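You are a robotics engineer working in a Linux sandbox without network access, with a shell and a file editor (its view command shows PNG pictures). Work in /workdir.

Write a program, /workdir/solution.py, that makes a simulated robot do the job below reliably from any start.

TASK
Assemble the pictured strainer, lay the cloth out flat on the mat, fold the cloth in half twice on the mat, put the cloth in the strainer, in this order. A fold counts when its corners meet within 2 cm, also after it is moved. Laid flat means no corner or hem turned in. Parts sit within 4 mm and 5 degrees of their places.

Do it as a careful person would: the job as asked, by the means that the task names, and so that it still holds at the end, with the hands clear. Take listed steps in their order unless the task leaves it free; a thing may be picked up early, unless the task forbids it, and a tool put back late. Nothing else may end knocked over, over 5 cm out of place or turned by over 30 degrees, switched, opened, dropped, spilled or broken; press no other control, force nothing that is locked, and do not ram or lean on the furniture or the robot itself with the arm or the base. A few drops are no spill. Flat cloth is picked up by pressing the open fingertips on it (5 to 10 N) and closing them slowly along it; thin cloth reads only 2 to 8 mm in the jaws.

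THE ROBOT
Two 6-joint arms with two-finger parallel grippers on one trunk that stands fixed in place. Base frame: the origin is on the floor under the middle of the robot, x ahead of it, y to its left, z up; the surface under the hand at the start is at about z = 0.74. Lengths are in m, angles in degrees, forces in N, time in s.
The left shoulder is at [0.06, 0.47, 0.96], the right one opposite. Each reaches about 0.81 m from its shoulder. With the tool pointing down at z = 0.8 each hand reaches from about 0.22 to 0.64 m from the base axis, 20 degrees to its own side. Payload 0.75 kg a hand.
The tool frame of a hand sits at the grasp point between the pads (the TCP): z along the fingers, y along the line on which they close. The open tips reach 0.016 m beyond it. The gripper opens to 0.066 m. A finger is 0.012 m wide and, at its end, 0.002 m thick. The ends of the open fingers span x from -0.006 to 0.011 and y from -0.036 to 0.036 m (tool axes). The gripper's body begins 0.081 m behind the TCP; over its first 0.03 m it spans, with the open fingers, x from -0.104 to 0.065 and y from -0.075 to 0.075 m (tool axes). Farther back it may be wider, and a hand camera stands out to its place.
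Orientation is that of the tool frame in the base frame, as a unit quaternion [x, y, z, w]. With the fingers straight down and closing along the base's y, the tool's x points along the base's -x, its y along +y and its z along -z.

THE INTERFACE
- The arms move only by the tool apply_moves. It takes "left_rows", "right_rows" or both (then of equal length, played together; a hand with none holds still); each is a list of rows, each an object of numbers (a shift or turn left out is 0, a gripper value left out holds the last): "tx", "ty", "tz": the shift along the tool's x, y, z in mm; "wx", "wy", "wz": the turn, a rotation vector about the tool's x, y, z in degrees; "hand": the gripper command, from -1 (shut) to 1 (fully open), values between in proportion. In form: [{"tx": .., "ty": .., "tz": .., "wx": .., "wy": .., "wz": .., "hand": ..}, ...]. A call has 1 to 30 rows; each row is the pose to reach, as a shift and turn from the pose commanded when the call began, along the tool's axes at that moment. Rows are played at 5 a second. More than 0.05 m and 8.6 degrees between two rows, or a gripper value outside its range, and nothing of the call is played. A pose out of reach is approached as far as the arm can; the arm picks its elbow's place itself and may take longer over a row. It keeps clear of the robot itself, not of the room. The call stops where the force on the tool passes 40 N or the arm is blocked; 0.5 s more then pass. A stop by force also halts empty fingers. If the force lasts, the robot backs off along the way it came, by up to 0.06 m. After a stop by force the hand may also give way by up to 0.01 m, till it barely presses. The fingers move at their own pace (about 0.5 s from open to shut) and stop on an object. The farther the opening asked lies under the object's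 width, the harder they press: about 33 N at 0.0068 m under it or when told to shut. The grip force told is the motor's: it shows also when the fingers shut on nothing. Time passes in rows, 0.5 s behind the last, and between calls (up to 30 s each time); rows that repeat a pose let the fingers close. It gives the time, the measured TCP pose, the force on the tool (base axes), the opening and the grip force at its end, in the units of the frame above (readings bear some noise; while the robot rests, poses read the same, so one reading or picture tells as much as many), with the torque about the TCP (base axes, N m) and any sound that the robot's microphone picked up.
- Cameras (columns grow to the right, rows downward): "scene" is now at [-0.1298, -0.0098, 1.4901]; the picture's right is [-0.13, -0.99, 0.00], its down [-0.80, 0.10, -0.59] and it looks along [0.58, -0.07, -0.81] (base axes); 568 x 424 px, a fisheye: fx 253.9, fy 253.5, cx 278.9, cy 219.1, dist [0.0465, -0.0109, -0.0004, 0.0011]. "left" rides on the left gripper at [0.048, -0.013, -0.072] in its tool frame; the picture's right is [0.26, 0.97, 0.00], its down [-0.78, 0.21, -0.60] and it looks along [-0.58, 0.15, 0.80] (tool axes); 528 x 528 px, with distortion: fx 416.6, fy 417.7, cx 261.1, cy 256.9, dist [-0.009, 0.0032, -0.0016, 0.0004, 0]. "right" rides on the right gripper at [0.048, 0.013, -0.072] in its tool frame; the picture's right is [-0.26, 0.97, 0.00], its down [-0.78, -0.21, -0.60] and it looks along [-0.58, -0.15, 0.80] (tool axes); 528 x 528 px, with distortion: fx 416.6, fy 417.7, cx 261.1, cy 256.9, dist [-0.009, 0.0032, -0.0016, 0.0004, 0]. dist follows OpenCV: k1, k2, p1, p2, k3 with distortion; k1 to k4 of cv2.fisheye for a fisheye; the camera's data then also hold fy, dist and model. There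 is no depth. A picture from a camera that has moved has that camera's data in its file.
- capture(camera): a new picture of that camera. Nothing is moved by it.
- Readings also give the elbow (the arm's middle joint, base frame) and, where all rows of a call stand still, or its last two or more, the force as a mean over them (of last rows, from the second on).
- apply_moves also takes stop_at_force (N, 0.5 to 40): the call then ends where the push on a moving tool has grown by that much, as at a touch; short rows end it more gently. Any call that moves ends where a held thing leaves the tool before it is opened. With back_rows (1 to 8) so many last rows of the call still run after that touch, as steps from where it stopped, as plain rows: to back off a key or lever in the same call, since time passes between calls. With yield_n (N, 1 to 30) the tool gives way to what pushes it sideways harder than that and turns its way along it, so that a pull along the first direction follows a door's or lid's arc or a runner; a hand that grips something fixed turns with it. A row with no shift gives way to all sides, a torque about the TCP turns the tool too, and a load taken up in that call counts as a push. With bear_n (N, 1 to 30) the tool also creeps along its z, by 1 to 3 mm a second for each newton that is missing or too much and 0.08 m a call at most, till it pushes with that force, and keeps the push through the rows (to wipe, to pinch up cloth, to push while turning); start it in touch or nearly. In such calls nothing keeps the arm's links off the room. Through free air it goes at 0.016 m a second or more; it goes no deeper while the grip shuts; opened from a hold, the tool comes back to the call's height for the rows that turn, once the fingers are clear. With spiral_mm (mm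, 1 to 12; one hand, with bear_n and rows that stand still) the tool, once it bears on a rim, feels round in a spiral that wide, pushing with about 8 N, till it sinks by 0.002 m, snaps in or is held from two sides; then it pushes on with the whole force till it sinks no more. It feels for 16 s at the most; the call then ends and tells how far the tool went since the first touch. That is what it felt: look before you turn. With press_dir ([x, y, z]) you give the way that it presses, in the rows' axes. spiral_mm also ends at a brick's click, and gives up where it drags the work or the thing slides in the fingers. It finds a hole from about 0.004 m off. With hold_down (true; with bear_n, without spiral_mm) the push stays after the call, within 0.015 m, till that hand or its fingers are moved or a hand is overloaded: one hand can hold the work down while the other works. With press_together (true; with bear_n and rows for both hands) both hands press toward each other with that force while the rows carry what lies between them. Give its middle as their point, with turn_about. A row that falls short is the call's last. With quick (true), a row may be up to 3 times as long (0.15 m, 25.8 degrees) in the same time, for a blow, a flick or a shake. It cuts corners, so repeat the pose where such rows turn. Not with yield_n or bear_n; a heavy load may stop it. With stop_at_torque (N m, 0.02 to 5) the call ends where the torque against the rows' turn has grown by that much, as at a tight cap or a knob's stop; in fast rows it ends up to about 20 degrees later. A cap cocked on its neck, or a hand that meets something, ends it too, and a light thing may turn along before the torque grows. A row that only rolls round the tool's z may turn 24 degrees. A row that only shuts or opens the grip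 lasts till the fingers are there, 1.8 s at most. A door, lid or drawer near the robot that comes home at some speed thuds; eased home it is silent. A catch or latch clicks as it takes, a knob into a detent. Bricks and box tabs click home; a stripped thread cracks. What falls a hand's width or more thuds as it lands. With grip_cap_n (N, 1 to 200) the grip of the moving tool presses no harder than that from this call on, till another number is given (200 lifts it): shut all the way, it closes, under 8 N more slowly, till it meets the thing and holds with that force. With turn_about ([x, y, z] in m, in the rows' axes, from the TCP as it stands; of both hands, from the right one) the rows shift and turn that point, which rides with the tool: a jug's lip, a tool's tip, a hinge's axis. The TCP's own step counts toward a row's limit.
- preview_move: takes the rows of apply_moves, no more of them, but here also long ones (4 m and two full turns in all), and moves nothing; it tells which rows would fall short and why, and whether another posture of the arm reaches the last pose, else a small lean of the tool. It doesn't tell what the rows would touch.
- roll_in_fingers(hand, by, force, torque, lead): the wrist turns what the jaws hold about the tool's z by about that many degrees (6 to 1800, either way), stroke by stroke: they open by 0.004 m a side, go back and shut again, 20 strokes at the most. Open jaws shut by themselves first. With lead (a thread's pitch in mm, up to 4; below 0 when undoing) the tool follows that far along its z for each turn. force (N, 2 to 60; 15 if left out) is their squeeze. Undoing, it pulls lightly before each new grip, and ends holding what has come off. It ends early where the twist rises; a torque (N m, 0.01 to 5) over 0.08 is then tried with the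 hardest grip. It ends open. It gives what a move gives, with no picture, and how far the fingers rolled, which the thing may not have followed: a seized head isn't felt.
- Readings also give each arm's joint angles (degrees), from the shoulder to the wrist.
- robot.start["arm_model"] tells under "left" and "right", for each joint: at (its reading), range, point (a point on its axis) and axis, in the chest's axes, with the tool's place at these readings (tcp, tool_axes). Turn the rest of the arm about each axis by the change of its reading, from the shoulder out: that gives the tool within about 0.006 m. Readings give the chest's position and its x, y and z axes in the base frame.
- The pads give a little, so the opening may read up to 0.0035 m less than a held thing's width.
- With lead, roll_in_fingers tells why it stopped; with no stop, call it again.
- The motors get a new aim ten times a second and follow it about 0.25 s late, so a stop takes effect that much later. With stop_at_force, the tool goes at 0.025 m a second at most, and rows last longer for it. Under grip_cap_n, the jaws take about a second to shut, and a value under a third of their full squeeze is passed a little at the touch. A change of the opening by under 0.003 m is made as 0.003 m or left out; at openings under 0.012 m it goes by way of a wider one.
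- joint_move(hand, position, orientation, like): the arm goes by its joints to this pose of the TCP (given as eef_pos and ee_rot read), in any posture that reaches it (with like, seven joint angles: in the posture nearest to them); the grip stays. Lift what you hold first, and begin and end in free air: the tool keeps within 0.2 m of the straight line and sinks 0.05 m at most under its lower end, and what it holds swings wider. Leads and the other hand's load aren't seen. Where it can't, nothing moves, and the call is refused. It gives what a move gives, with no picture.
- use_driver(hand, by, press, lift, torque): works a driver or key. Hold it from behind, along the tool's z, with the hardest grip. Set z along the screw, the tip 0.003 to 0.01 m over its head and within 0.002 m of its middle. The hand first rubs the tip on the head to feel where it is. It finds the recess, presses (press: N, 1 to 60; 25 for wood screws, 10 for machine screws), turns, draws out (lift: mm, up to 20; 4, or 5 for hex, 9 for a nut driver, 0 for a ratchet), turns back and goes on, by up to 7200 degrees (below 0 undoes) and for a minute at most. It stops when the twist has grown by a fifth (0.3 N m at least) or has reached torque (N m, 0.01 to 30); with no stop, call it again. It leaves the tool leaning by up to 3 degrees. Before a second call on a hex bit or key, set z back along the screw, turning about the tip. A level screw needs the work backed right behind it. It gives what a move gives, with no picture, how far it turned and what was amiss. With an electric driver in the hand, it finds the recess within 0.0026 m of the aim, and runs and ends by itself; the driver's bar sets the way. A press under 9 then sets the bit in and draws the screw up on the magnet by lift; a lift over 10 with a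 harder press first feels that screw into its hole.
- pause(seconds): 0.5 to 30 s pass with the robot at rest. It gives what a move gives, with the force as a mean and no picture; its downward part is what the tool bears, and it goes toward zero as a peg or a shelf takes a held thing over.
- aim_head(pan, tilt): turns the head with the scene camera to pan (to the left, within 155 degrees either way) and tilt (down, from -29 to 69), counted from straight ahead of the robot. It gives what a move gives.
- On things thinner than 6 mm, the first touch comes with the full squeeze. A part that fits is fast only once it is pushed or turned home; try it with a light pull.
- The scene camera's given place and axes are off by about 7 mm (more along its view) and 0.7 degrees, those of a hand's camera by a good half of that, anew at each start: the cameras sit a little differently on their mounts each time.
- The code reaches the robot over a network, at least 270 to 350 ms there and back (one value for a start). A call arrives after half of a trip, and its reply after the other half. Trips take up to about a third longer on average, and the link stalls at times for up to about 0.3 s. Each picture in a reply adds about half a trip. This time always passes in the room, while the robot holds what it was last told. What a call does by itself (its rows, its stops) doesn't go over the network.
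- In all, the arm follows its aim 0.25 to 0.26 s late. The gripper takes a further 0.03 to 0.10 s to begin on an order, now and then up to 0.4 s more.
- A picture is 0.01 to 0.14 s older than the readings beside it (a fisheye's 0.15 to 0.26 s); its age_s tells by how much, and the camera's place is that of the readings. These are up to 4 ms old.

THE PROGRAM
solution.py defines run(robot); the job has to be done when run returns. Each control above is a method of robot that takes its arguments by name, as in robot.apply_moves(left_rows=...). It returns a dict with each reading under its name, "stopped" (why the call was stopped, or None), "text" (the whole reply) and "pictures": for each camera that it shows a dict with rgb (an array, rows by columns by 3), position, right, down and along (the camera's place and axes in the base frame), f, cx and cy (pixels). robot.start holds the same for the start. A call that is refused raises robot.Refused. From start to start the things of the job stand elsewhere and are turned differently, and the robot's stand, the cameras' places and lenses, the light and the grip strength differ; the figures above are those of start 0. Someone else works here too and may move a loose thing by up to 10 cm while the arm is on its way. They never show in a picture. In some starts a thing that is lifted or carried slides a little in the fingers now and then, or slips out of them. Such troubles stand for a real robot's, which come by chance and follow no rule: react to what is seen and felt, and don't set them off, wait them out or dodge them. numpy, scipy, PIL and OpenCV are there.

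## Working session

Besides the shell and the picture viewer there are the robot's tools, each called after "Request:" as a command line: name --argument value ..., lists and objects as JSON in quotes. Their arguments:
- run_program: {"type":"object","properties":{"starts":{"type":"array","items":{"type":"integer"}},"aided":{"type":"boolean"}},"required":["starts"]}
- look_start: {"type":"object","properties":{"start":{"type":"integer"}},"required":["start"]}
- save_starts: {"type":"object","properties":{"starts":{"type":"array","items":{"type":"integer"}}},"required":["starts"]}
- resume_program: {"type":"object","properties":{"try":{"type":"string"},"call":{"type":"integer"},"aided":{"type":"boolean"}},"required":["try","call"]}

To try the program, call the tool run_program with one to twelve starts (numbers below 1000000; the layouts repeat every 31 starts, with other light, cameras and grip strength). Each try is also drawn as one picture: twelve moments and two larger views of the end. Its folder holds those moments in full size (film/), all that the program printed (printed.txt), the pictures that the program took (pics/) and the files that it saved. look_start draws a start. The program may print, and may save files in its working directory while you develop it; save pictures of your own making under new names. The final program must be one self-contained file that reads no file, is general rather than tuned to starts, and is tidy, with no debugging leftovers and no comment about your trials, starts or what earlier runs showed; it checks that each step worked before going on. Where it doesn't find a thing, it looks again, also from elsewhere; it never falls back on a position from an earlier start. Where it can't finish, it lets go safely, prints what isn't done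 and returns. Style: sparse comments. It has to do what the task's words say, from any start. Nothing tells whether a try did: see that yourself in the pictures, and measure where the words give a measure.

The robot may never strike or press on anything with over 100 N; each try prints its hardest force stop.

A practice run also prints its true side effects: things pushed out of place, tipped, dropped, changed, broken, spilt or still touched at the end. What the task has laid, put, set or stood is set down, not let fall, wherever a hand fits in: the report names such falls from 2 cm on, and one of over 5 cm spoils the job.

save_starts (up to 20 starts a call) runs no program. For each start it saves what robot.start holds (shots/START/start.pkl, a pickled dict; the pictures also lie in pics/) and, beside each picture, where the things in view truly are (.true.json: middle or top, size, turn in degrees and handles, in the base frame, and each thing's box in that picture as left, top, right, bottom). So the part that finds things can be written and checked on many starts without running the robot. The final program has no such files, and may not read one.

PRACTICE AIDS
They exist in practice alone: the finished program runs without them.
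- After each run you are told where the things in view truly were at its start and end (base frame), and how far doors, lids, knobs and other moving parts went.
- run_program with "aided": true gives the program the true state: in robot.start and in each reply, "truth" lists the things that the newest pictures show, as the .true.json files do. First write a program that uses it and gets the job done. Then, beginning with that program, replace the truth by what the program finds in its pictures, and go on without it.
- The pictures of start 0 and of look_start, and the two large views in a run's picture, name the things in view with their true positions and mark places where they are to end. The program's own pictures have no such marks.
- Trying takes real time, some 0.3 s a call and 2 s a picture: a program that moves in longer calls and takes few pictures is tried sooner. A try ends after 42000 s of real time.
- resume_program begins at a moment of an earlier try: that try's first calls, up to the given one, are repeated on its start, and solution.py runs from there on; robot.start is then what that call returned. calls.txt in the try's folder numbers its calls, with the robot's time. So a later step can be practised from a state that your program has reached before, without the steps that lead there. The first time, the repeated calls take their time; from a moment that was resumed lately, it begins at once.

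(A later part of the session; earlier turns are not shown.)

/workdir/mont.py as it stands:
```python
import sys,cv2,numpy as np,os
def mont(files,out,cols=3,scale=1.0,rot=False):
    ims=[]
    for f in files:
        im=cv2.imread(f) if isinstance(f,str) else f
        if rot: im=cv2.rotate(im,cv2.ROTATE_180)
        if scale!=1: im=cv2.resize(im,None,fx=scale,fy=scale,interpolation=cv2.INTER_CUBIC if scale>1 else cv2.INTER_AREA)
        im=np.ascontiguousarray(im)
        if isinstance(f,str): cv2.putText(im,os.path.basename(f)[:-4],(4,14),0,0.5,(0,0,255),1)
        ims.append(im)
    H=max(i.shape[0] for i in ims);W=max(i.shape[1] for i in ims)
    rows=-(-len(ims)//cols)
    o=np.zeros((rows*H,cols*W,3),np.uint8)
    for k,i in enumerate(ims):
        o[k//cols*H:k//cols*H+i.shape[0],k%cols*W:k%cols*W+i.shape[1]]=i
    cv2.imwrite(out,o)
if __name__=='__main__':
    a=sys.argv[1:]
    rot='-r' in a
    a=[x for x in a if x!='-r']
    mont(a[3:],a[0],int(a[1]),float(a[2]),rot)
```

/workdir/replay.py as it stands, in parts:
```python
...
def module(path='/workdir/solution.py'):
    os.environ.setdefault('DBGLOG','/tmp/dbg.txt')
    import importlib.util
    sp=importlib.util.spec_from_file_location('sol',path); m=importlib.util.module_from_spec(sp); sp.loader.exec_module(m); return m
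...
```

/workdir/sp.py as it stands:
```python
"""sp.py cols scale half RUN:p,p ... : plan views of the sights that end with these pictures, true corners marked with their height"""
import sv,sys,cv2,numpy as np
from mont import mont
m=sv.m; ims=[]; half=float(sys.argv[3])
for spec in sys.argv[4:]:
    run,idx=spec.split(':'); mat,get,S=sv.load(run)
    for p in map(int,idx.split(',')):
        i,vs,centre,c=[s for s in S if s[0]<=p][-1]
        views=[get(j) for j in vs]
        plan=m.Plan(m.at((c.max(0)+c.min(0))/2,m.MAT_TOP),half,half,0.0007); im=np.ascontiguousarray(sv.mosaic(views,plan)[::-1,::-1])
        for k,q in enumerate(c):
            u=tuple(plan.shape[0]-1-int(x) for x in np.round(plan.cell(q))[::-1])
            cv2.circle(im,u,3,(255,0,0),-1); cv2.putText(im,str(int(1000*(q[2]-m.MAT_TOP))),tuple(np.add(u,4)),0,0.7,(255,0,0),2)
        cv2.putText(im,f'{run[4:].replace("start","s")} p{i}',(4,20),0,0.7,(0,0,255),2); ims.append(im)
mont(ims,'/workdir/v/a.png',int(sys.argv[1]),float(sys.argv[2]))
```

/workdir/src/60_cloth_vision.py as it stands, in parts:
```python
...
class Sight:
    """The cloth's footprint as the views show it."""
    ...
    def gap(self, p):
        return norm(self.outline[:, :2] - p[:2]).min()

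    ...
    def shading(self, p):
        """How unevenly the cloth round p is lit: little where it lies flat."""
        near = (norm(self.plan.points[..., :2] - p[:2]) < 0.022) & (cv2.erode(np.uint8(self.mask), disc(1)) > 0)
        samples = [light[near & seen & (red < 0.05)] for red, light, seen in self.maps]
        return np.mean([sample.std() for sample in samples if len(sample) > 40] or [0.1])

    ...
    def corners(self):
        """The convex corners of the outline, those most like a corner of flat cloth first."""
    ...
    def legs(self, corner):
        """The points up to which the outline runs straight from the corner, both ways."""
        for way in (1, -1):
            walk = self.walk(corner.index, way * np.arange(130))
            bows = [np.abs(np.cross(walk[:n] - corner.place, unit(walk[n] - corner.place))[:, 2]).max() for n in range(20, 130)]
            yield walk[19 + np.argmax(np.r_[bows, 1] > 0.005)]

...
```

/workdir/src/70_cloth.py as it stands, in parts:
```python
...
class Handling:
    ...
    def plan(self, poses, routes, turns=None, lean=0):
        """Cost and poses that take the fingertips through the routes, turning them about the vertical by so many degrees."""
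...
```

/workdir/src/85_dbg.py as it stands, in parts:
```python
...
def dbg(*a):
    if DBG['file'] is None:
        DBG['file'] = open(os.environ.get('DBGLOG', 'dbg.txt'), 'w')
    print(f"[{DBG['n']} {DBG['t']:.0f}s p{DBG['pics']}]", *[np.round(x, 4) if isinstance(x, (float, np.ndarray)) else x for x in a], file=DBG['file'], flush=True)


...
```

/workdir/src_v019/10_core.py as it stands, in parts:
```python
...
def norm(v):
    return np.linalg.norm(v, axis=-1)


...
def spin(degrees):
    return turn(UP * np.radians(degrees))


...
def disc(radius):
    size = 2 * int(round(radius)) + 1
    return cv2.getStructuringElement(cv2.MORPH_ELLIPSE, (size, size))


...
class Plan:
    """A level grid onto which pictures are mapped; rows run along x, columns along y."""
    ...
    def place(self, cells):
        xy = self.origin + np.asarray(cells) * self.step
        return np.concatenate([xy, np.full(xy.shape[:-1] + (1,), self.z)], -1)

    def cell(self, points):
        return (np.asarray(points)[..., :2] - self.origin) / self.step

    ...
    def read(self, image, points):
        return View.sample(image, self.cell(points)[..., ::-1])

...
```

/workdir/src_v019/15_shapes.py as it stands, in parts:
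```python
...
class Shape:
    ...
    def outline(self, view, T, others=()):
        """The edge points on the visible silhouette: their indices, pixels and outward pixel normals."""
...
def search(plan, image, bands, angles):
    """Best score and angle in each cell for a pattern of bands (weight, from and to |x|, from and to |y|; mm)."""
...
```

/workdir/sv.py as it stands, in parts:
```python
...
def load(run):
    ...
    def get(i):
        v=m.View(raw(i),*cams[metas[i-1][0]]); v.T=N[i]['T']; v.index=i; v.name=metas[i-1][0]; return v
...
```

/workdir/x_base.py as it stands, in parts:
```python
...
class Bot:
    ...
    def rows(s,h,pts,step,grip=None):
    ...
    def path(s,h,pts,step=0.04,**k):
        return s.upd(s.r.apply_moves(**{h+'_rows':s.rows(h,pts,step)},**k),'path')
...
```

```bash
cd /workdir && cat > an19.py <<'E'
import glob,re,numpy as np
for d in sorted(glob.glob('runs/020_start*'),key=lambda d:int(d.split('start')[1])):
    L=open(d+'/dbg.txt').read().split('\n'); off=None;k=0
    for l in L:
        if ' CORNER ' in l: off=int(l.split()[-2]); first=True
        if ' hanging ' in l and off<=6 and first:
            first=False
            c=np.array(eval(re.search(r'(\[\[.*\]\])',l)[1])); c=c[np.argsort(-c[:,2])]
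            print(d[5:],l.split(']')[0],off,(c[1:]-c[0]).tolist(),'adj dist',int(np.linalg.norm(c[1]-c[2])))
E
python3 an19.py; ls runs/020_start0 runs/020_start0/film
```

```text
020_start0 [66 132s p22 5 [[33, 50, -241], [34, 47, -248], [60, -22, -363]] adj dist 7
020_start0 [91 188s p27 2 [[-52, 24, -222], [94, 20, -231], [-36, -20, -348]] adj dist 146
020_start0 [223 487s p46 0 [[-23, -30, -237], [13, -33, -246], [52, 42, -347]] adj dist 37
020_start0 [306 674s p57 6 [[-27, 4, -225], [22, 9, -227], [88, 18, -321]] adj dist 49
020_start1 [65 128s p20 3 [[-15, 34, -233], [-50, 23, -251], [2, -63, -357]] adj dist 40
020_start1 [112 236s p29 4 [[-9, -3, -138], [16, -11, -176], [-35, 60, -251]] adj dist 46
020_start2 [73 139s p22 2 [[65, 45, -223], [3, 17, -260], [12, 40, -360]] adj dist 77
020_start2 [142 296s p34 1 [[60, -20, -220], [33, -45, -236], [-65, 8, -355]] adj dist 40
020_start2 [163 345s p37 1 [[-14, -5, -236], [35, -17, -239], [55, 46, -346]] adj dist 50
020_start3 [69 141s p22 1 [[-51, 23, -192], [-12, 3, -210], [28, -48, -311]] adj dist 47
020_start3 [244 550s p49 5 [[-45, -30, -239], [1, -17, -243], [-60, -30, -338]] adj dist 47
020_start4 [81 153s p25 4 [[37, -21, -208], [29, -15, -228], [-34, -1, -334]] adj dist 22
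020_start4 [107 214s p30 1 [[-62, -45, -242], [-69, -27, -259], [4, 48, -372]] adj dist 25
020_start4 [170 350s p40 4 [[4, -18, -234], [-7, 49, -240], [-31, -37, -358]] adj dist 68
020_start4 [292 623s p60 0 [[61, -62, -213], [-3, 0, -234], [31, 19, -335]] adj dist 91
020_start4 [314 674s p63 2 [[36, -38, -224], [2, -23, -251], [31, 66, -349]] adj dist 45
020_start5 [69 142s p22 3 [[14, 5, -6], [6, 25, -242], [-50, -18, -252]] adj dist 236
020_start5 [122 267s p33 3 [[-8, -3, -240], [-16, -11, -241], [21, 41, -347]] adj dist 11
020_start5 [207 468s p44 6 [[-74, -72, -224], [-23, -37, -260], [19, 23, -358]] adj dist 71
020_start5 [290 681s p55 5 [[28, 17, -206], [-1, -23, -236], [-95, -20, -340]] adj dist 57
020_start6 [66 135s p22 2 [[-5, -25, -220], [8, -29, -233], [0, 42, -346]] adj dist 18
020_start7 [67 135s p22 3 [[-2, -66, -242], [3, -72, -245], [-79, -58, -367]] adj dist 8
020_start7 [175 414s p38 2 [[30, 35, -218], [-12, -8, -223], [-40, -63, -341]] adj dist 60
020_start9 [66 134s p22 3 [[-70, -10, -236], [9, -21, -240], [-65, -16, -359]] adj dist 79
020_start9 [99 206s p27 1 [[-18, 2, -255], [29, 52, -258], [29, -35, -355]] adj dist 68
020_start9 [210 462s p42 3 [[-10, -45, -107], [5, 59, -176], [-9, -9, -209]] adj dist 125
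020_start10 [67 144s p22 3 [[-75, -59, -225], [9, 24, -230], [-19, -24, -359]] adj dist 118
020_start10 [203 468s p43 3 [[23, 31, -236], [-1, -85, -250], [-71, -18, -362]] adj dist 119
020_start10 [309 725s p58 3 [[-30, -45, -210], [-20, 19, -238], [47, 93, -315]] adj dist 70
020_start11 [70 136s p22 5 [[-73, -17, -230], [-6, -37, -238], [-66, -24, -345]] adj dist 70
020_start11 [240 534s p48 5 [[3, 65, -2], [19, 103, -158], [11, 44, -166]] adj dist 161
020_start11 [283 634s p54 1 [[20, 11, -125], [3, 80, -230], [41, 61, -276]] adj dist 126
runs/020_start0:
cal.pkl
calls.txt
dbg.txt
film
film.png
log.pkl
pics
printed.txt
solution.py

runs/020_start0/film:
00_0s.png
01_22s.png
02_67s.png
03_99s.png
04_142s.png
05_182s.png
06_263s.png
07_327s.png
08_460s.png
09_571s.png
10_747s.png
11_814s.png
```

```bash
cd /workdir && cat an18.py; python3 an18.py 2>&1 | cut -c1-220 | tail -30; cat dry3.py
```

```text
import replay,pickle,glob,numpy as np
m=replay.module(); from scipy.spatial.transform import Rotation as Ro
ok=[]
for d in sorted(glob.glob('runs/01[6-9]_start*')+glob.glob('runs/020_start*')):
    try: start,calls,notes=pickle.load(open(d+'/log.pkl','rb'))
    except Exception: continue
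    for c in calls:
        r=c[2]
        if isinstance(r,str): continue
        for a in('left','right'):
            if a+'_eef_pos' not in r: continue
            T=m.pose(r[a+'_eef_pos'],Ro.from_quat(r[a+'_ee_rot']).as_matrix()); P=m.apply(T,m.HAND.points); p=P[np.argmin(P[:,0])]
            hit=any("robot's body" in l and a in l[:12] for l in r['text'].splitlines())
            if hit: print(d[5:],a,'tip',T[:3,3].round(3),'x',T[:3,0].round(1),'z',T[:3,2].round(1),'nearest',p.round(3),'elbow',np.round(r[a+'_elbow'],2),[l[-45:] for l in r['text'].splitlines() if "robot's body" in l][0])
            elif abs(p[1])<0.3 and p[2]<1.15: ok.append((*p,*T[:3,3]))
ok=np.array(ok); print(np.unique(ok[np.argsort(ok[:,0])[:40]].round(2),axis=0))
019_start11 right tip [ 0.322 -0.038  0.784] x [ 0.9 -0.1  0.5] z [ 0.5  0.  -0.9] nearest [ 0.145 -0.053  0.861] elbow [ 0.15 -0.25  1.16] bot's body; short by 0.012 m and 1.0 degrees)
019_start2 left tip [0.308 0.116 0.798] x [ 0.9 -0.   0.4] z [ 0.4 -0.3 -0.9] nearest [0.136 0.145 0.882] elbow [0.14 0.32 1.22] bot's body; short by 0.003 m and 0.0 degrees)
019_start2 right tip [0.311 0.028 0.784] x [ 0.9 -0.   0.4] z [ 0.4 -0.  -0.9] nearest [0.14  0.02  0.876] elbow [ 0.15 -0.21  1.11] bot's body; short by 0.005 m and 1.0 degrees)
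019_start4 right tip [ 0.312 -0.068  0.779] x [ 0.9 -0.2  0.3] z [ 0.3  0.2 -0.9] nearest [ 0.146 -0.097  0.876] elbow [ 0.16 -0.29  1.19] bot's body; short by 0.013 m and 0.0 degrees)
019_start6 right tip [ 0.318 -0.135  0.78 ] x [ 0.9 -0.   0.4] z [ 0.4  0.2 -0.9] nearest [ 0.149 -0.142  0.875] elbow [ 0.15 -0.32  1.21] bot's body; short by 0.014 m and 0.0 degrees)
020_start2 left tip [0.308 0.174 0.798] x [0.8 0.4 0.4] z [ 0.5 -0.  -0.9] nearest [0.132 0.147 0.876] elbow [0.13 0.33 1.22] bot's body; short by 0.018 m and 0.0 degrees)
020_start4 right tip [ 0.215 -0.089  0.82 ] x [-0.3 -0.9 -0. ] z [-0.   0.1 -1. ] nearest [ 0.135 -0.101  0.901] elbow [ 0.13 -0.31  1.21] bot's body; short by 0.026 m and 0.0 degrees)
020_start6 left tip [0.312 0.14  0.787] x [0.8 0.5 0.4] z [ 0.4  0.  -0.9] nearest [0.145 0.096 0.863] elbow [0.14 0.3  1.2 ] bot's body; short by 0.005 m and 0.0 degrees)
[[-0.11 -0.02  1.06 -0.02 -0.03  0.98]
 [-0.03 -0.04  1.14  0.04 -0.07  1.06]
 [ 0.05 -0.24  1.12  0.13 -0.23  1.04]
 [ 0.05 -0.13  1.    0.15 -0.17  0.93]
 [ 0.05 -0.13  1.01  0.15 -0.17  0.93]
 [ 0.05 -0.13  1.01  0.15 -0.17  0.94]
 [ 0.05 -0.13  1.02  0.15 -0.17  0.94]
 [ 0.05 -0.12  1.01  0.15 -0.15  0.94]]
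"""dry3.py [steps]: plans every cloth step kinematically on made-up outlines, for each place of the mat"""
import sys,os,pickle,time,numpy as np,cv2,replay,traceback
os.environ['DBGLOG']='/tmp/dbg.txt'
m=replay.module(); rows=[0]; worst={}
def play(rig,paths,widths=None,forces=None,**o):
    for i in range(len(next(iter(paths.values())))):
        for arm,p in paths.items():
            worst['jump']=max(worst.get('jump',0),np.abs(p[i]-arm.goal).max()); arm.goal=arm.q=arm.aim=p[i]; arm.width=0.002
        g=m.arm_gap({a:a.q for a in rig.arms}); worst['gap']=min(worst.get('gap',1),g)
        if g<0.003: worst[traceback.extract_stack()[-3].name+str(traceback.extract_stack()[-3].lineno)]=g
    rows[0]+=len(p); return True
def sync(rig,arm,q): arm.goal=arm.q=arm.aim=q; arm.lost=False
m.Rig.play=play; m.Rig.sync=sync; m.Rig.rest=lambda *a:None; m.Rig.settle=lambda *a:True; m.Rig.look=lambda rig,arm=None:None; m.last_force=lambda a:0
Real=m.Sight
def made(poly):
    s=Real.__new__(Real); poly=np.array(poly,float); s.plan=plan=m.Plan(m.at(poly.mean(0),m.MAT_TOP+0.001),0.3,0.3,0.001)
    mask=np.zeros(plan.shape,np.uint8); cv2.fillPoly(mask,[np.int32(np.round(plan.cell(poly)[:,::-1]))],1); s.mask=mask>0
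    s.outline=plan.place(cv2.findContours(mask,0,1)[0][0][:,0,::-1]); s.points=plan.points[s.mask]; s.maps=[]
    s.area=s.mask.sum()*1e-6/m.SIDE**2; s.found=s.whole=True; s.middle=s.points.mean(0); s.shading=lambda p:0.02; return s
def setup(my):
    st=pickle.load(open('state/6.pkl','rb'))[1]; rig=m.Rig.__new__(m.Rig); rig.stopped=None; rig.holding=[]
    rig.left,rig.right=rig.arms=m.Arm.__new__(m.Arm),m.Arm.__new__(m.Arm)
    for arm,name in zip(rig.arms,('left','right')):
        arm.lens=(np.array([417.,417.]),np.array([261.,257.])); arm.__dict__.update(st['arms'][name])
    d=np.array([0,my-st['mat'][1,3],0]); return m.Laundry(rig,m.shifted(st['mat'],d),m.shifted(st['sieve'],d))
def rect(c,hx,hy,a=0): return [(c+m.spin(a)@[x,y,0])[:2] for x,y in ((-hx,hy),(-hx,-hy),(hx,-hy),(hx,hy))]
if __name__=='__main__':
  for my in (-0.05,0,0.05,0.1):
    w=setup(my); p=w.place; nxt=[None]; m.Sight=lambda *a,**k:nxt[0]
    def corner(k):
        def f():
            y=max(my-0.12,-0.11); st=np.array([0.28,y,0]); way=m.unit(np.array([0.6,min(y+.18,.11),0])-st); sd=np.cross(m.UP,way); tip=st+way*k
            nxt[0]=made([q[:2] for q in(tip,tip+(way+sd)*.08,tip+way*.3,tip+(way-sd)*.08)])
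            w.look(np.array([0.6,my+0.33,0.74])); return w.open_out(made([(0.68,my+0.38),(0.58,my+0.39),(0.55,my+0.3),(0.57,my+0.25),(0.6,my+0.23),(0.66,my+0.27)]),int(k*100)%3)
        return f
    def hem(poly):
        s=made(poly); w.look(s.middle); return w.lay_by_hem(s,s.hems()[:3])
    def var(f,**k):
        def g(): m.VARIANT.update(k); return f()
        return g
    one=lambda:(w.look(p),w.fold_once(made(rect(p,.135,.135,2))))[1]
    def two():
        w.way=w.first_way=m.toward(180); c=m.at([0.43,my+np.clip(-my,-.025,.025)],m.MAT_TOP); w.look(c,.17); return w.fold_again(made(rect(c,.069,.135,2)))
    def stow(style,real=True):
        def f():
            w.look(w.folded,.14); r=w.stow(made(rect(w.folded,.069,.069,2)),style,w.sieve[:3,3]+m.UP*m.MESH_HEIGHT if real else w.folded); w.look(w.sieve[:3,3],.13); return r
        return f
    tri=lambda:hem([(0.30,my+0.2),(0.30,my-0.12),(0.385,my-0.173),(0.53,my+0.057)])
    steps=dict(corner=corner(.1),corner2=corner(.05),corner3=corner(.15),tri=var(tri,hem=0,hem_release=2),side=var(lambda:hem(rect(p,.135,.135)),hem=1,hem_release=5),
        smooth=lambda:w.smooth(made(rect(p,.135,.135,2)).quad(),range(4)),
        one=var(one,release=5),two0=var(two,two=0,two_release=2),two1=var(two,two=1,two_opening=0.066,two_release=5),two2=var(two,two=2),
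        stow3=stow(3),mock=stow(3,False))
    out=[]
    for name,f in steps.items():
        if sys.argv[1:] and name not in sys.argv[1:]: continue
        rows[0]=0; worst.clear(); t=time.time(); m.dbg('=====',my,name)
        try: r=f()
        except m.Failed as e: r='FAILED '+str(e); m.dbg(traceback.format_exc()); w.rig.holding=[]
        if w.rig.holding: w.put_down()
        print(my,name,r,'rows',rows[0],'cpu %.1f'%(time.time()-t),{k:round(float(v),3) for k,v in worst.items()},flush=True)
```

```bash
cd /workdir && cat > an20.py <<'E'
import glob,re,sys
run=sys.argv[1]; out=[]
for d in sorted(glob.glob(f'runs/{run}_start*'),key=lambda d:int(d.split('start')[1])):
    off=None; ps=[]
    for l in open(d+'/dbg.txt'):
        if ' CORNER ' in l: off=int(l.split()[-2])
        if '] kite ' in l and off<=8: ps.append(re.search(r' p(\d+)\]',l)[1])
    if ps: out.append(d[5:]+':'+','.join(ps[:2]))
print(' '.join(out))
E
python3 an20.py 019; python3 sp.py 6 0.5 0.22 $(python3 an20.py 019)
```

```text
019_start0:71,87 019_start1:96,99 019_start2:50,53 019_start3:81 019_start4:59,97 019_start5:105,113 019_start6:88,93 019_start7:64,73 019_start8:90,114 019_start9:64,67 019_start10:55,60 019_start11:93,96Traceback (most recent call last):
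  File "/workdir/sp.py", line 6, in <module>
    run,idx=spec.split(':'); mat,get,S=sv.load(run)
                                       ~~~~~~~^^^^^
  File "/workdir/sv.py", line 6, in load
    start,calls,notes=pickle.load(open(f'/workdir/runs/{run}/log.pkl','rb'))
                                  ~~~~^^^^^^^^^^^^^^^^^^^^^^^^^^^^^^^^^^^^^
FileNotFoundError: [Errno 2] No such file or directory: '/workdir/runs/019_start8/log.pkl'
```

View /workdir/v/a.png

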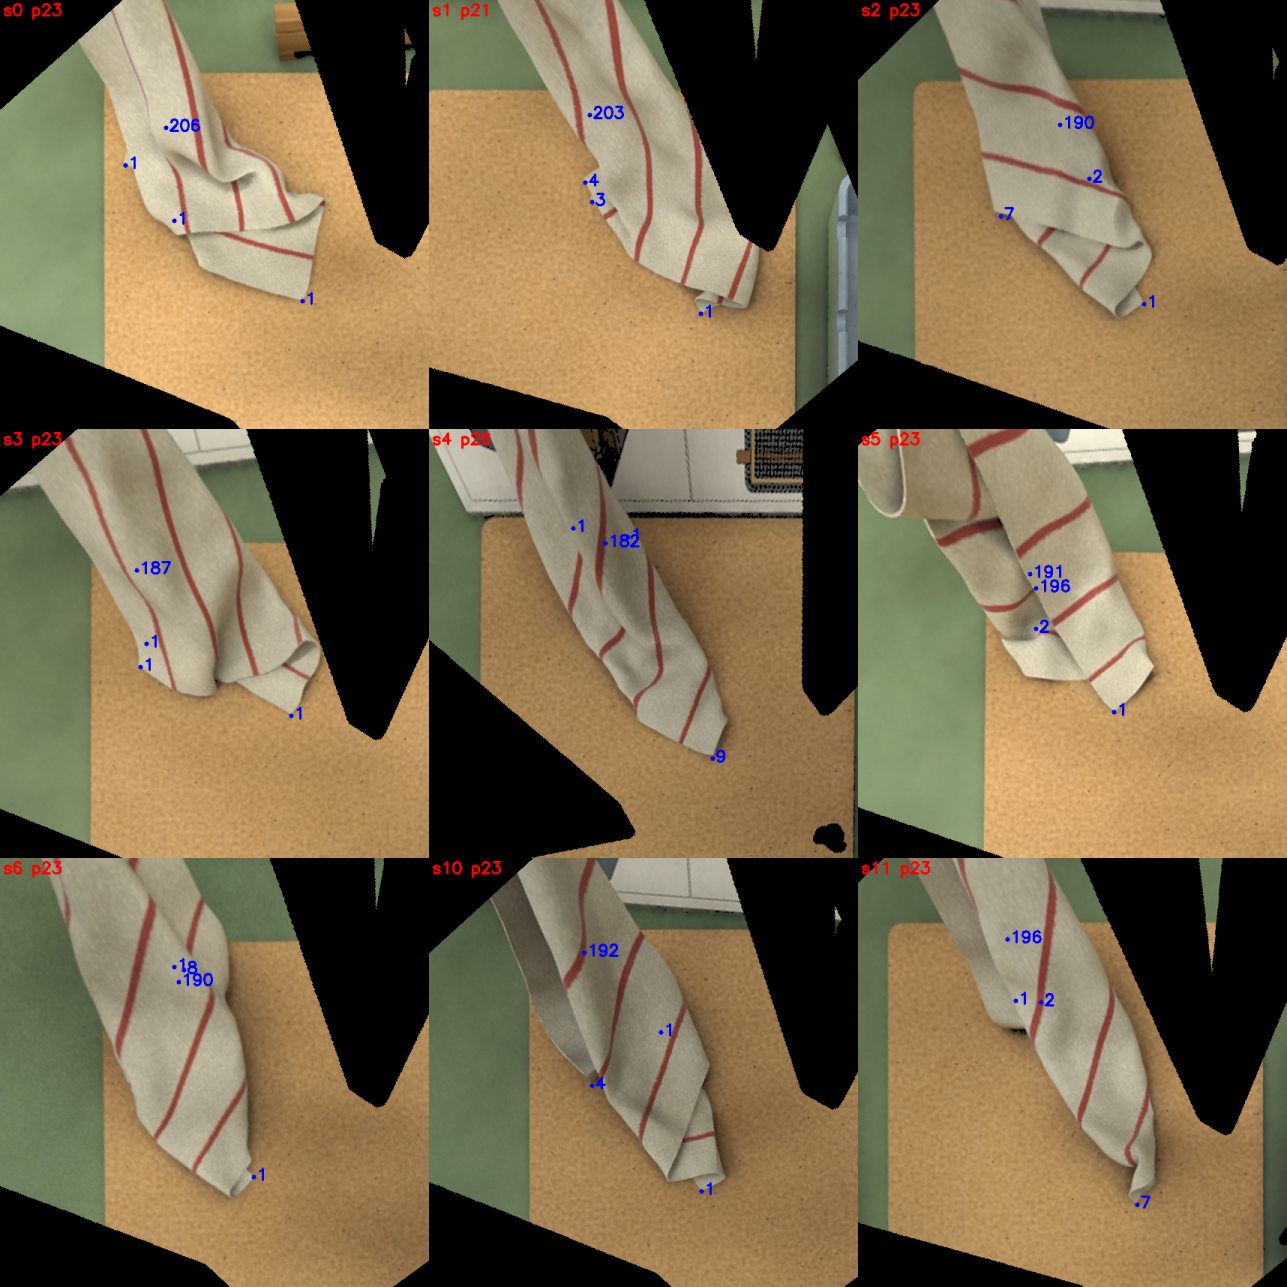

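```bash
cd /workdir && python3 sp.py 5 0.42 0.22 $(python3 an20.py 019 | tr ' ' '\n' | grep -v start8 | head -11 | tr '\n' ' ') 2>&1 | tail -3
```

```text
(no output)
```

View /workdir/v/a.png

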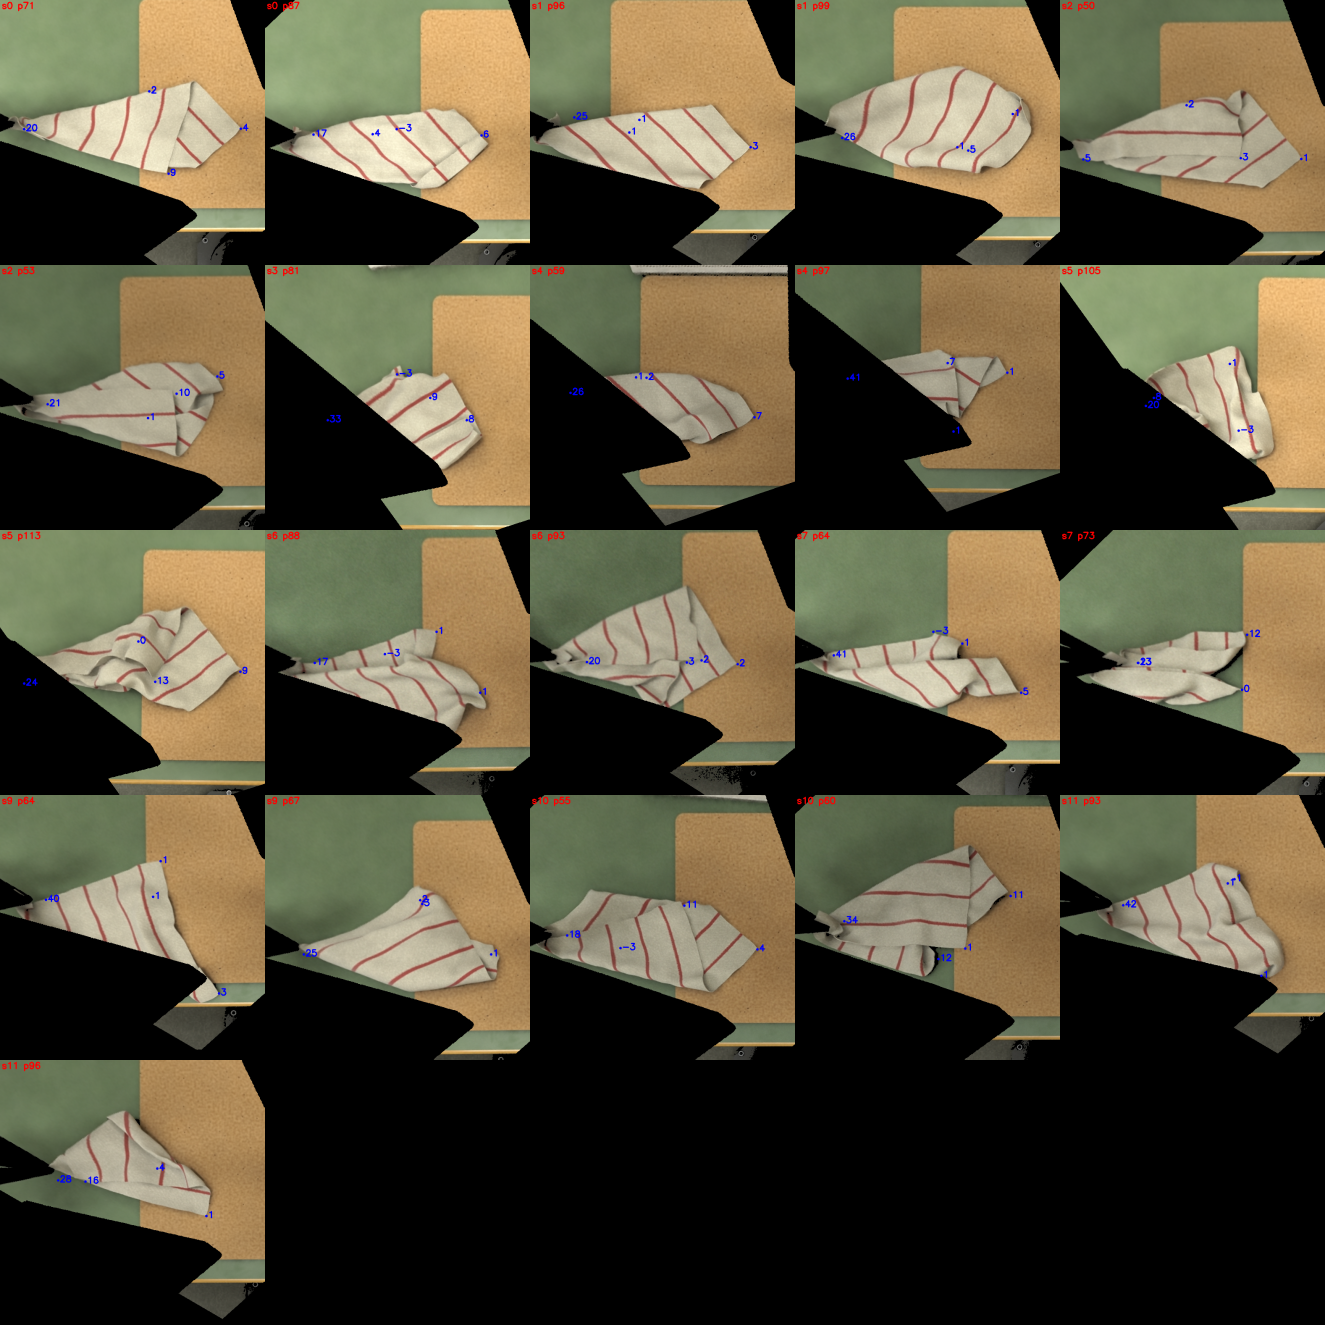

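```bash
cd /workdir && python3 sp.py 4 0.55 0.2 019_start0:73 019_start1:98 019_start2:52 019_start4:61 019_start5:115 019_start10:57 019_start3:63 019_start7:66 2>&1 | tail -3; grep -A12 "p71\] kite" runs/019_start0/dbg.txt | cut -c1-200
```

```text
[316 489s p71] kite open 0.42 top 0.771 [[416, 6, 4], [479, 158, 2], [415, 367, 20], [342, 126, 9]] sides [165 219 252 141]
[316 489s p71] tip [ 0.416 -0.041  0.745] off 1 0.3535 spot [0.365 0.014 0.745]
[321 499s p71] pressed [('right', array([ 0.6,  0.5,  0.6,  0.4, -0.4,  0.3]), [-1.8, -1.4, 11.9], array([ 0.7, -0.7,  0. ]), 0)]
[322 501s p71] pinched [('right', 0.0021, array([ 0.2, -1.3,  1. ]))] [32]
[324 507s p71] stretched 0.295 0.3329 [1.8, 2.1]
[326 514s p71] opened open 0.45 top 0.764 [[537, -144, 1], [436, 20, 1], [530, 234, 13], [468, -11, 2]] sides [193 234 253 150]
[327 516s p71] STEP corner True [29.9, 30.2]
[331 521s p73] STATE open 0.45 top 0.764 [[537, -144, 1], [436, 20, 1], [530, 234, 13], [468, -11, 2]] sides [193 234 253 150]
[331 521s p73] CORNER left [ 0.4156 -0.04    0.745 ] 5.8703 off 23 2.4945
[337 534s p73] pressed [('left', array([ 1.5, -1.3,  3. , -0.8,  0.2,  0.3]), [-0.7, 2.0, 12.8], array([-0.9, -0.1, -0.3]), 19)]
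[338 542s p73] pinched [('left', 0.0068, array([ 1.2, -0.6,  3. ]))] [42]
[343 559s p74] kite open 0.3 top 0.78 [[367, 195, -2], [400, 355, -3], [369, 181, -1], [408, 157, 2]] sides [164 177  46  56]
[343 559s p74] tip [0.451 0.076 0.745] off 54 0.2388 spot [0.376 0.088 0.745]
```

View /workdir/v/a.png

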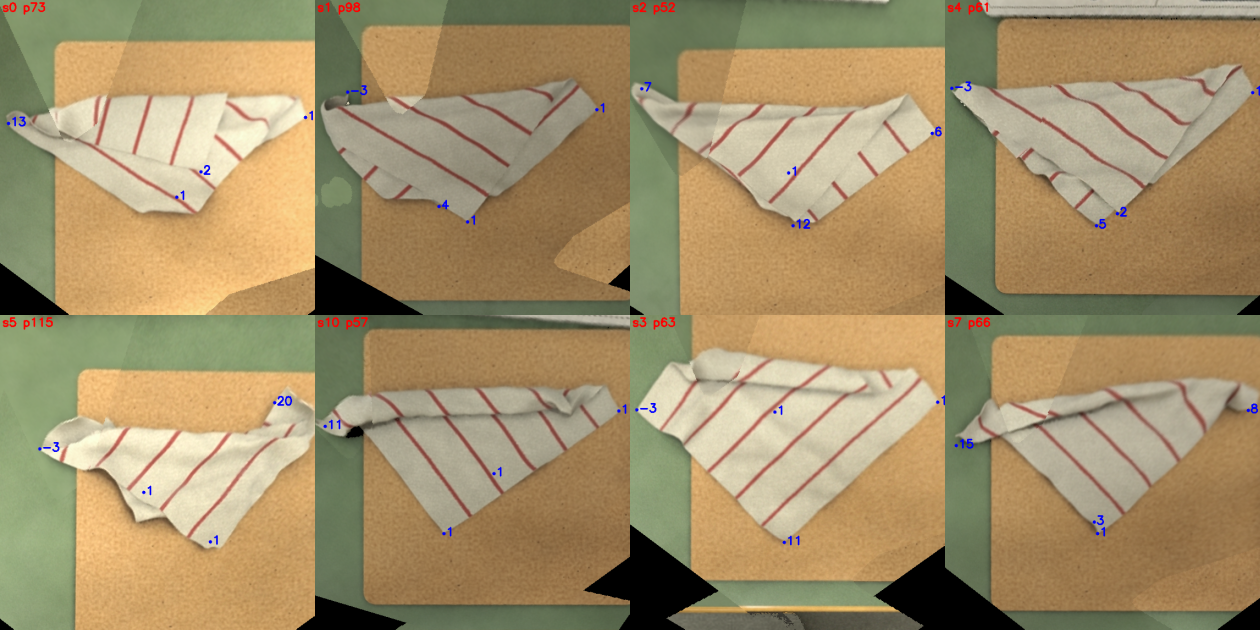

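```bash
cd /workdir && cat > mkset.py <<'E'
"""mkset.py RUN...: stores every sight of the runs (mask, maps, true corners) in set/"""
import sv,sys,glob,os,pickle,numpy as np,zlib
m=sv.m; m.dbg_sight=lambda s:None; os.makedirs('set',exist_ok=True)
for run in sys.argv[1:]:
  for d in sorted(glob.glob(f'runs/{run}_start*')):
    name=d[5:]
    if not os.path.exists(d+'/log.pkl') or os.path.exists(f'set/{name}.pkl'): continue
    try: mat,get,S=sv.load(name)
    except Exception as e: print(name,e); continue
    out=[]
    for i,vs,centre,c in S:
        if c is None or not vs: continue
        s=m.Sight([get(j) for j in vs],centre)
        if not s.found: continue
        out.append(dict(name=name,p=i,centre=centre,true=c,whole=s.whole,mask=s.mask,eyes=[v.eye for v in s.views],
            maps=[(np.uint8(r*255),np.float16(l*s.mask),seen) for r,l,seen in s.maps]))
    open(f'set/{name}.pkl','wb').write(zlib.compress(pickle.dumps(out),1)); print(name,len(out),end='; ',flush=True)
E
cat replay.py | head -30; (time python3 mkset.py 019 020 018) 2>&1 | tail -5
```

```text
"""replay.py RUN_DIR [draw]: runs solution.py on the logged replies of a try"""
import sys,os,pickle,glob,cv2,numpy as np,runpy,shutil
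class End(BaseException): pass
class Fake:
    class Refused(Exception): pass
    def __init__(s,d):
        s.start,s.calls,s.notes=pickle.load(open(d+'/log.pkl','rb')); s.i=0
        s.pics=[f for f in sorted(glob.glob(d+'/pics/*.png'),key=lambda f:int(os.path.basename(f).split('_')[0])) if not os.path.basename(f).startswith('000_')]
        n=sum(len(c[2]['pictures']) for c in s.calls if not isinstance(c[2],str)); s.pics=s.pics[len(s.pics)-n:]; s.k=0
    def __getattr__(s,name):
        def call(**k):
            if s.i>=len(s.calls) or s.calls[s.i][0]!=name: raise End(f'replay ends at call {s.i}')
            r=s.calls[s.i][2]; s.i+=1
            if isinstance(r,str): raise s.Refused(r)
            r=dict(r); r['pictures']={c:dict(p) for c,p in r['pictures'].items()}
            for c,p in r['pictures'].items():
                assert c in s.pics[s.k]; p['rgb']=cv2.imread(s.pics[s.k])[...,::-1].copy(); s.k+=1
            return r
        return call
def module(path='/workdir/solution.py'):
    os.environ.setdefault('DBGLOG','/tmp/dbg.txt')
    import importlib.util
    sp=importlib.util.spec_from_file_location('sol',path); m=importlib.util.module_from_spec(sp); sp.loader.exec_module(m); return m
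if __name__=='__main__':
    if len(sys.argv)>2:
        shutil.rmtree('/workdir/draw',ignore_errors=True); os.makedirs('/workdir/draw'); os.environ['DRAW']='/workdir/draw'
    try: module().run(Fake(sys.argv[1]))
    except End as e: print(e)
019_start0 25; 019_start1 23; 019_start10 22; 019_start11 18; 019_start2 36; 019_start3 21; 019_start4 28; 019_start5 15; 019_start6 23; 019_start7 26; 019_start9 24; 020_start0 29; 020_start1 28; 020_start10 25; 020_start11 26; 020_start12 the mat was not found
020_start2 31; 020_start3 26; 020_start4 33; 020_start5 27; 020_start6 28; 018_start0 19; 018_start1 33; 018_start10 26; 018_start11 24; 018_start2 0; 018_start3 24; 018_start4 0; 018_start5 0; 018_start6 0; 018_start7 25; 018_start8 51; 018_start9 0; 
real	1m26.133s
user	1m24.939s
sys	0m6.719s
```

```bash
cd /workdir && cat > ds.py <<'E'
"""The stored sights as Sight objects"""
import replay,pickle,zlib,glob,numpy as np,cv2
m=replay.module()
def sights(pat='*'):
    for f in sorted(glob.glob(f'/workdir/set/{pat}.pkl')):
        for d in pickle.loads(zlib.decompress(open(f,'rb').read())):
            s=m.Sight.__new__(m.Sight); s.plan=plan=m.Plan(d['centre'],0.3,0.3,0.001); s.mask=d['mask']
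            s.maps=[(r/np.float32(255),np.float32(l),seen) for r,l,seen in d['maps']]
            s.outline=plan.place(cv2.findContours(np.uint8(s.mask),0,1)[0][0][:,0,::-1]); s.points=plan.points[s.mask]
            s.area=s.mask.sum()*1e-6/m.SIDE**2; s.found=True; s.whole=d['whole']; s.middle=(s.points.min(0)+s.points.max(0))/2
            s.true,s.name,s.p,s.eyes=d['true'],d['name'],d['p'],d['eyes']
            yield s
E
cat > an21.py <<'E'
import ds,numpy as np,cv2
m=ds.m; ims=[]
for s in ds.sights('019*'):
    c=s.true
    if s.area>0.93:
        red=np.max([r*seen for r,l,seen in s.maps],0)
        H=cv2.getPerspectiveTransform(np.float32(s.plan.cell(c)[:,::-1]),np.float32([[20,20],[290,20],[290,290],[20,290]]))
        w=cv2.warpPerspective(red,H,(310,310)); k=cv2.warpPerspective(np.float32(s.mask),H,(310,310))
        a,b=w[60:250].mean(0),w[:,60:250].mean(1); p=a if a.max()>b.max() else b
        print(s.name,s.p,round(s.area,3),[i-20 for i in range(5,305) if p[i]==p[i-5:i+6].max() and p[i]>0.2],round(p.sum()/5,1),a.max()>b.max())
        ims.append(np.uint8(np.dstack([k*(1-w),k*(1-w),k])*255))
from mont import mont
mont(ims,'v/a.png',4,0.9)
E
python3 an21.py
```

```text
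019_start0 80 0.937 [49, 106, 158, 207, 251] 4.7 True
019_start0 100 1.071 [80, 99, 146, 154, 203, 249] 5.6 True
019_start0 102 1.206 [81, 99, 146, 153, 194, 203, 249] 5.2 True
019_start0 104 1.015 [31, 89, 140, 192, 243] 4.8 True
019_start10 79 1.004 [23, 31, 83, 132, 185, 240] 4.5 True
019_start10 83 0.939 [22, 86, 141, 198, 242] 5.1 True
019_start11 104 1.033 [37, 86, 135, 185, 233] 4.1 True
019_start11 106 0.988 [40, 92, 129, 182, 235] 4.0 True
019_start11 114 1.019 [39, 91, 136, 187, 237] 3.5 True
019_start2 74 1.001 [38, 91, 139, 146, 191, 240] 4.4 True
019_start2 80 1.032 [34, 87, 138, 189, 240] 5.1 True
019_start3 65 1.001 [35, 90, 144, 196, 247] 3.9 True
019_start4 63 0.991 [42, 94, 146, 197, 247] 4.8 True
019_start4 65 1.015 [33, 89, 142, 194, 245] 5.2 True
019_start4 69 1.028 [32, 84, 135, 186, 238] 5.4 True
019_start4 106 1.021 [39, 93, 147, 195, 255] 5.0 True
019_start4 110 1.483 [28, 36, 97, 155, 206, 259] 5.7 True
019_start6 111 0.93 [23, 76, 128, 180, 232] 5.2 True
019_start6 113 0.936 [24, 77, 129, 181, 233] 5.4 True
019_start6 115 1.025 [37, 87, 136, 186, 235] 4.2 True
019_start9 79 1.02 [-15, 62, 71, 123, 185, 239] 5.3 True
```

```bash
cd /workdir && cat > an22.py <<'E'
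import ds,numpy as np,cv2,pickle
m=ds.m; rows=[]; patches=[]
for s in ds.sights():
    if s.true[:,2].max()>0.81: continue
    red=np.max([r*seen for r,l,seen in s.maps],0); seen=np.max([seen for r,l,seen in s.maps],0)
    light=np.float32(sum(l*sn for r,l,sn in s.maps)/np.maximum(sum(np.float32(sn) for r,l,sn in s.maps),1))
    for c in s.corners:
        if s.plan.read(cv2.erode(np.uint8(seen),m.disc(4)),c.place[None])[0]<0.9: continue
        d=np.sort(m.norm(s.true[:,:2]-c.place[:2]))
        u,v=m.spin(45)@c.inward,m.spin(-45)@c.inward
        g=np.arange(-15,85)/1000; P=c.place+g[:,None,None]*u+g[None,:,None]*v
        patches.append(np.uint8(np.dstack([s.plan.read(s.mask,P),s.plan.read(red,P),np.clip(s.plan.read(light,P)-np.median(light[s.mask])+0.5,0,1)])*255))
        rows.append(dict(name=s.name,p=s.p,off=d[0],second=d[1],doubt=c.doubt,angle=c.angle,shade=s.shading(s.outline[c.index]),blunt=s.gap(c.place),area=s.area,legs=[m.norm(h-c.place) for h in s.legs(c)]))
pickle.dump((rows,np.array(patches)),open('set/corners.dat','wb'))
off=np.array([r['off'] for r in rows]); D=np.array([r['doubt'] for r in rows])
print(len(rows),(off<0.006).sum(),((off>=0.006)&(off<0.016)).sum())
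for lo,hi in zip([0,2,3,4,5,6,7,8],[2,3,4,5,6,7,8,20]):
    k=(D>=lo)&(D<hi); print(lo,hi,k.sum(),(off[k]<0.006).mean().round(2),(off[k]<0.016).mean().round(2))
E
time python3 an22.py
```

```text
2742 614 443
0 2 28 0.64 0.79
2 3 245 0.67 0.79
3 4 295 0.45 0.62
4 5 409 0.26 0.42
5 6 531 0.1 0.25
6 7 536 0.09 0.24
7 8 320 0.11 0.29
8 20 378 0.15 0.36
real	1m30.842s
user	1m29.003s
sys	0m1.384s
```

```bash
cd /workdir && cat > an23.py <<'E'
import pickle,numpy as np,cv2
from mont import mont
rows,P=pickle.load(open('set/corners.dat','rb')); off=np.array([r['off'] for r in rows]); D=np.array([r['doubt'] for r in rows])
rng=np.random.default_rng(0); ims=[]
for sel,n in (((off<0.005),36),((off>0.016)&(D<4),36),((off>0.006)&(off<0.016)&(D<4),24)):
    for i in rng.choice(np.flatnonzero(sel),n,replace=False):
        k,r,l=(P[i]/255).transpose(2,0,1); g=k*l*1.4
        im=np.ascontiguousarray(np.uint8(np.clip(np.dstack([g*(1-r),g*(1-r)+0.2*(1-k),np.maximum(g,r*k)]),0,1)*255))
        cv2.putText(im,f"{off[i]*1000:.0f} {D[i]:.1f}",(1,11),0,0.38,(0,255,255),1); ims.append(im)
mont(ims,'v/a.png',12,1.1)
E
python3 an23.py
```

```text
(no output)
```

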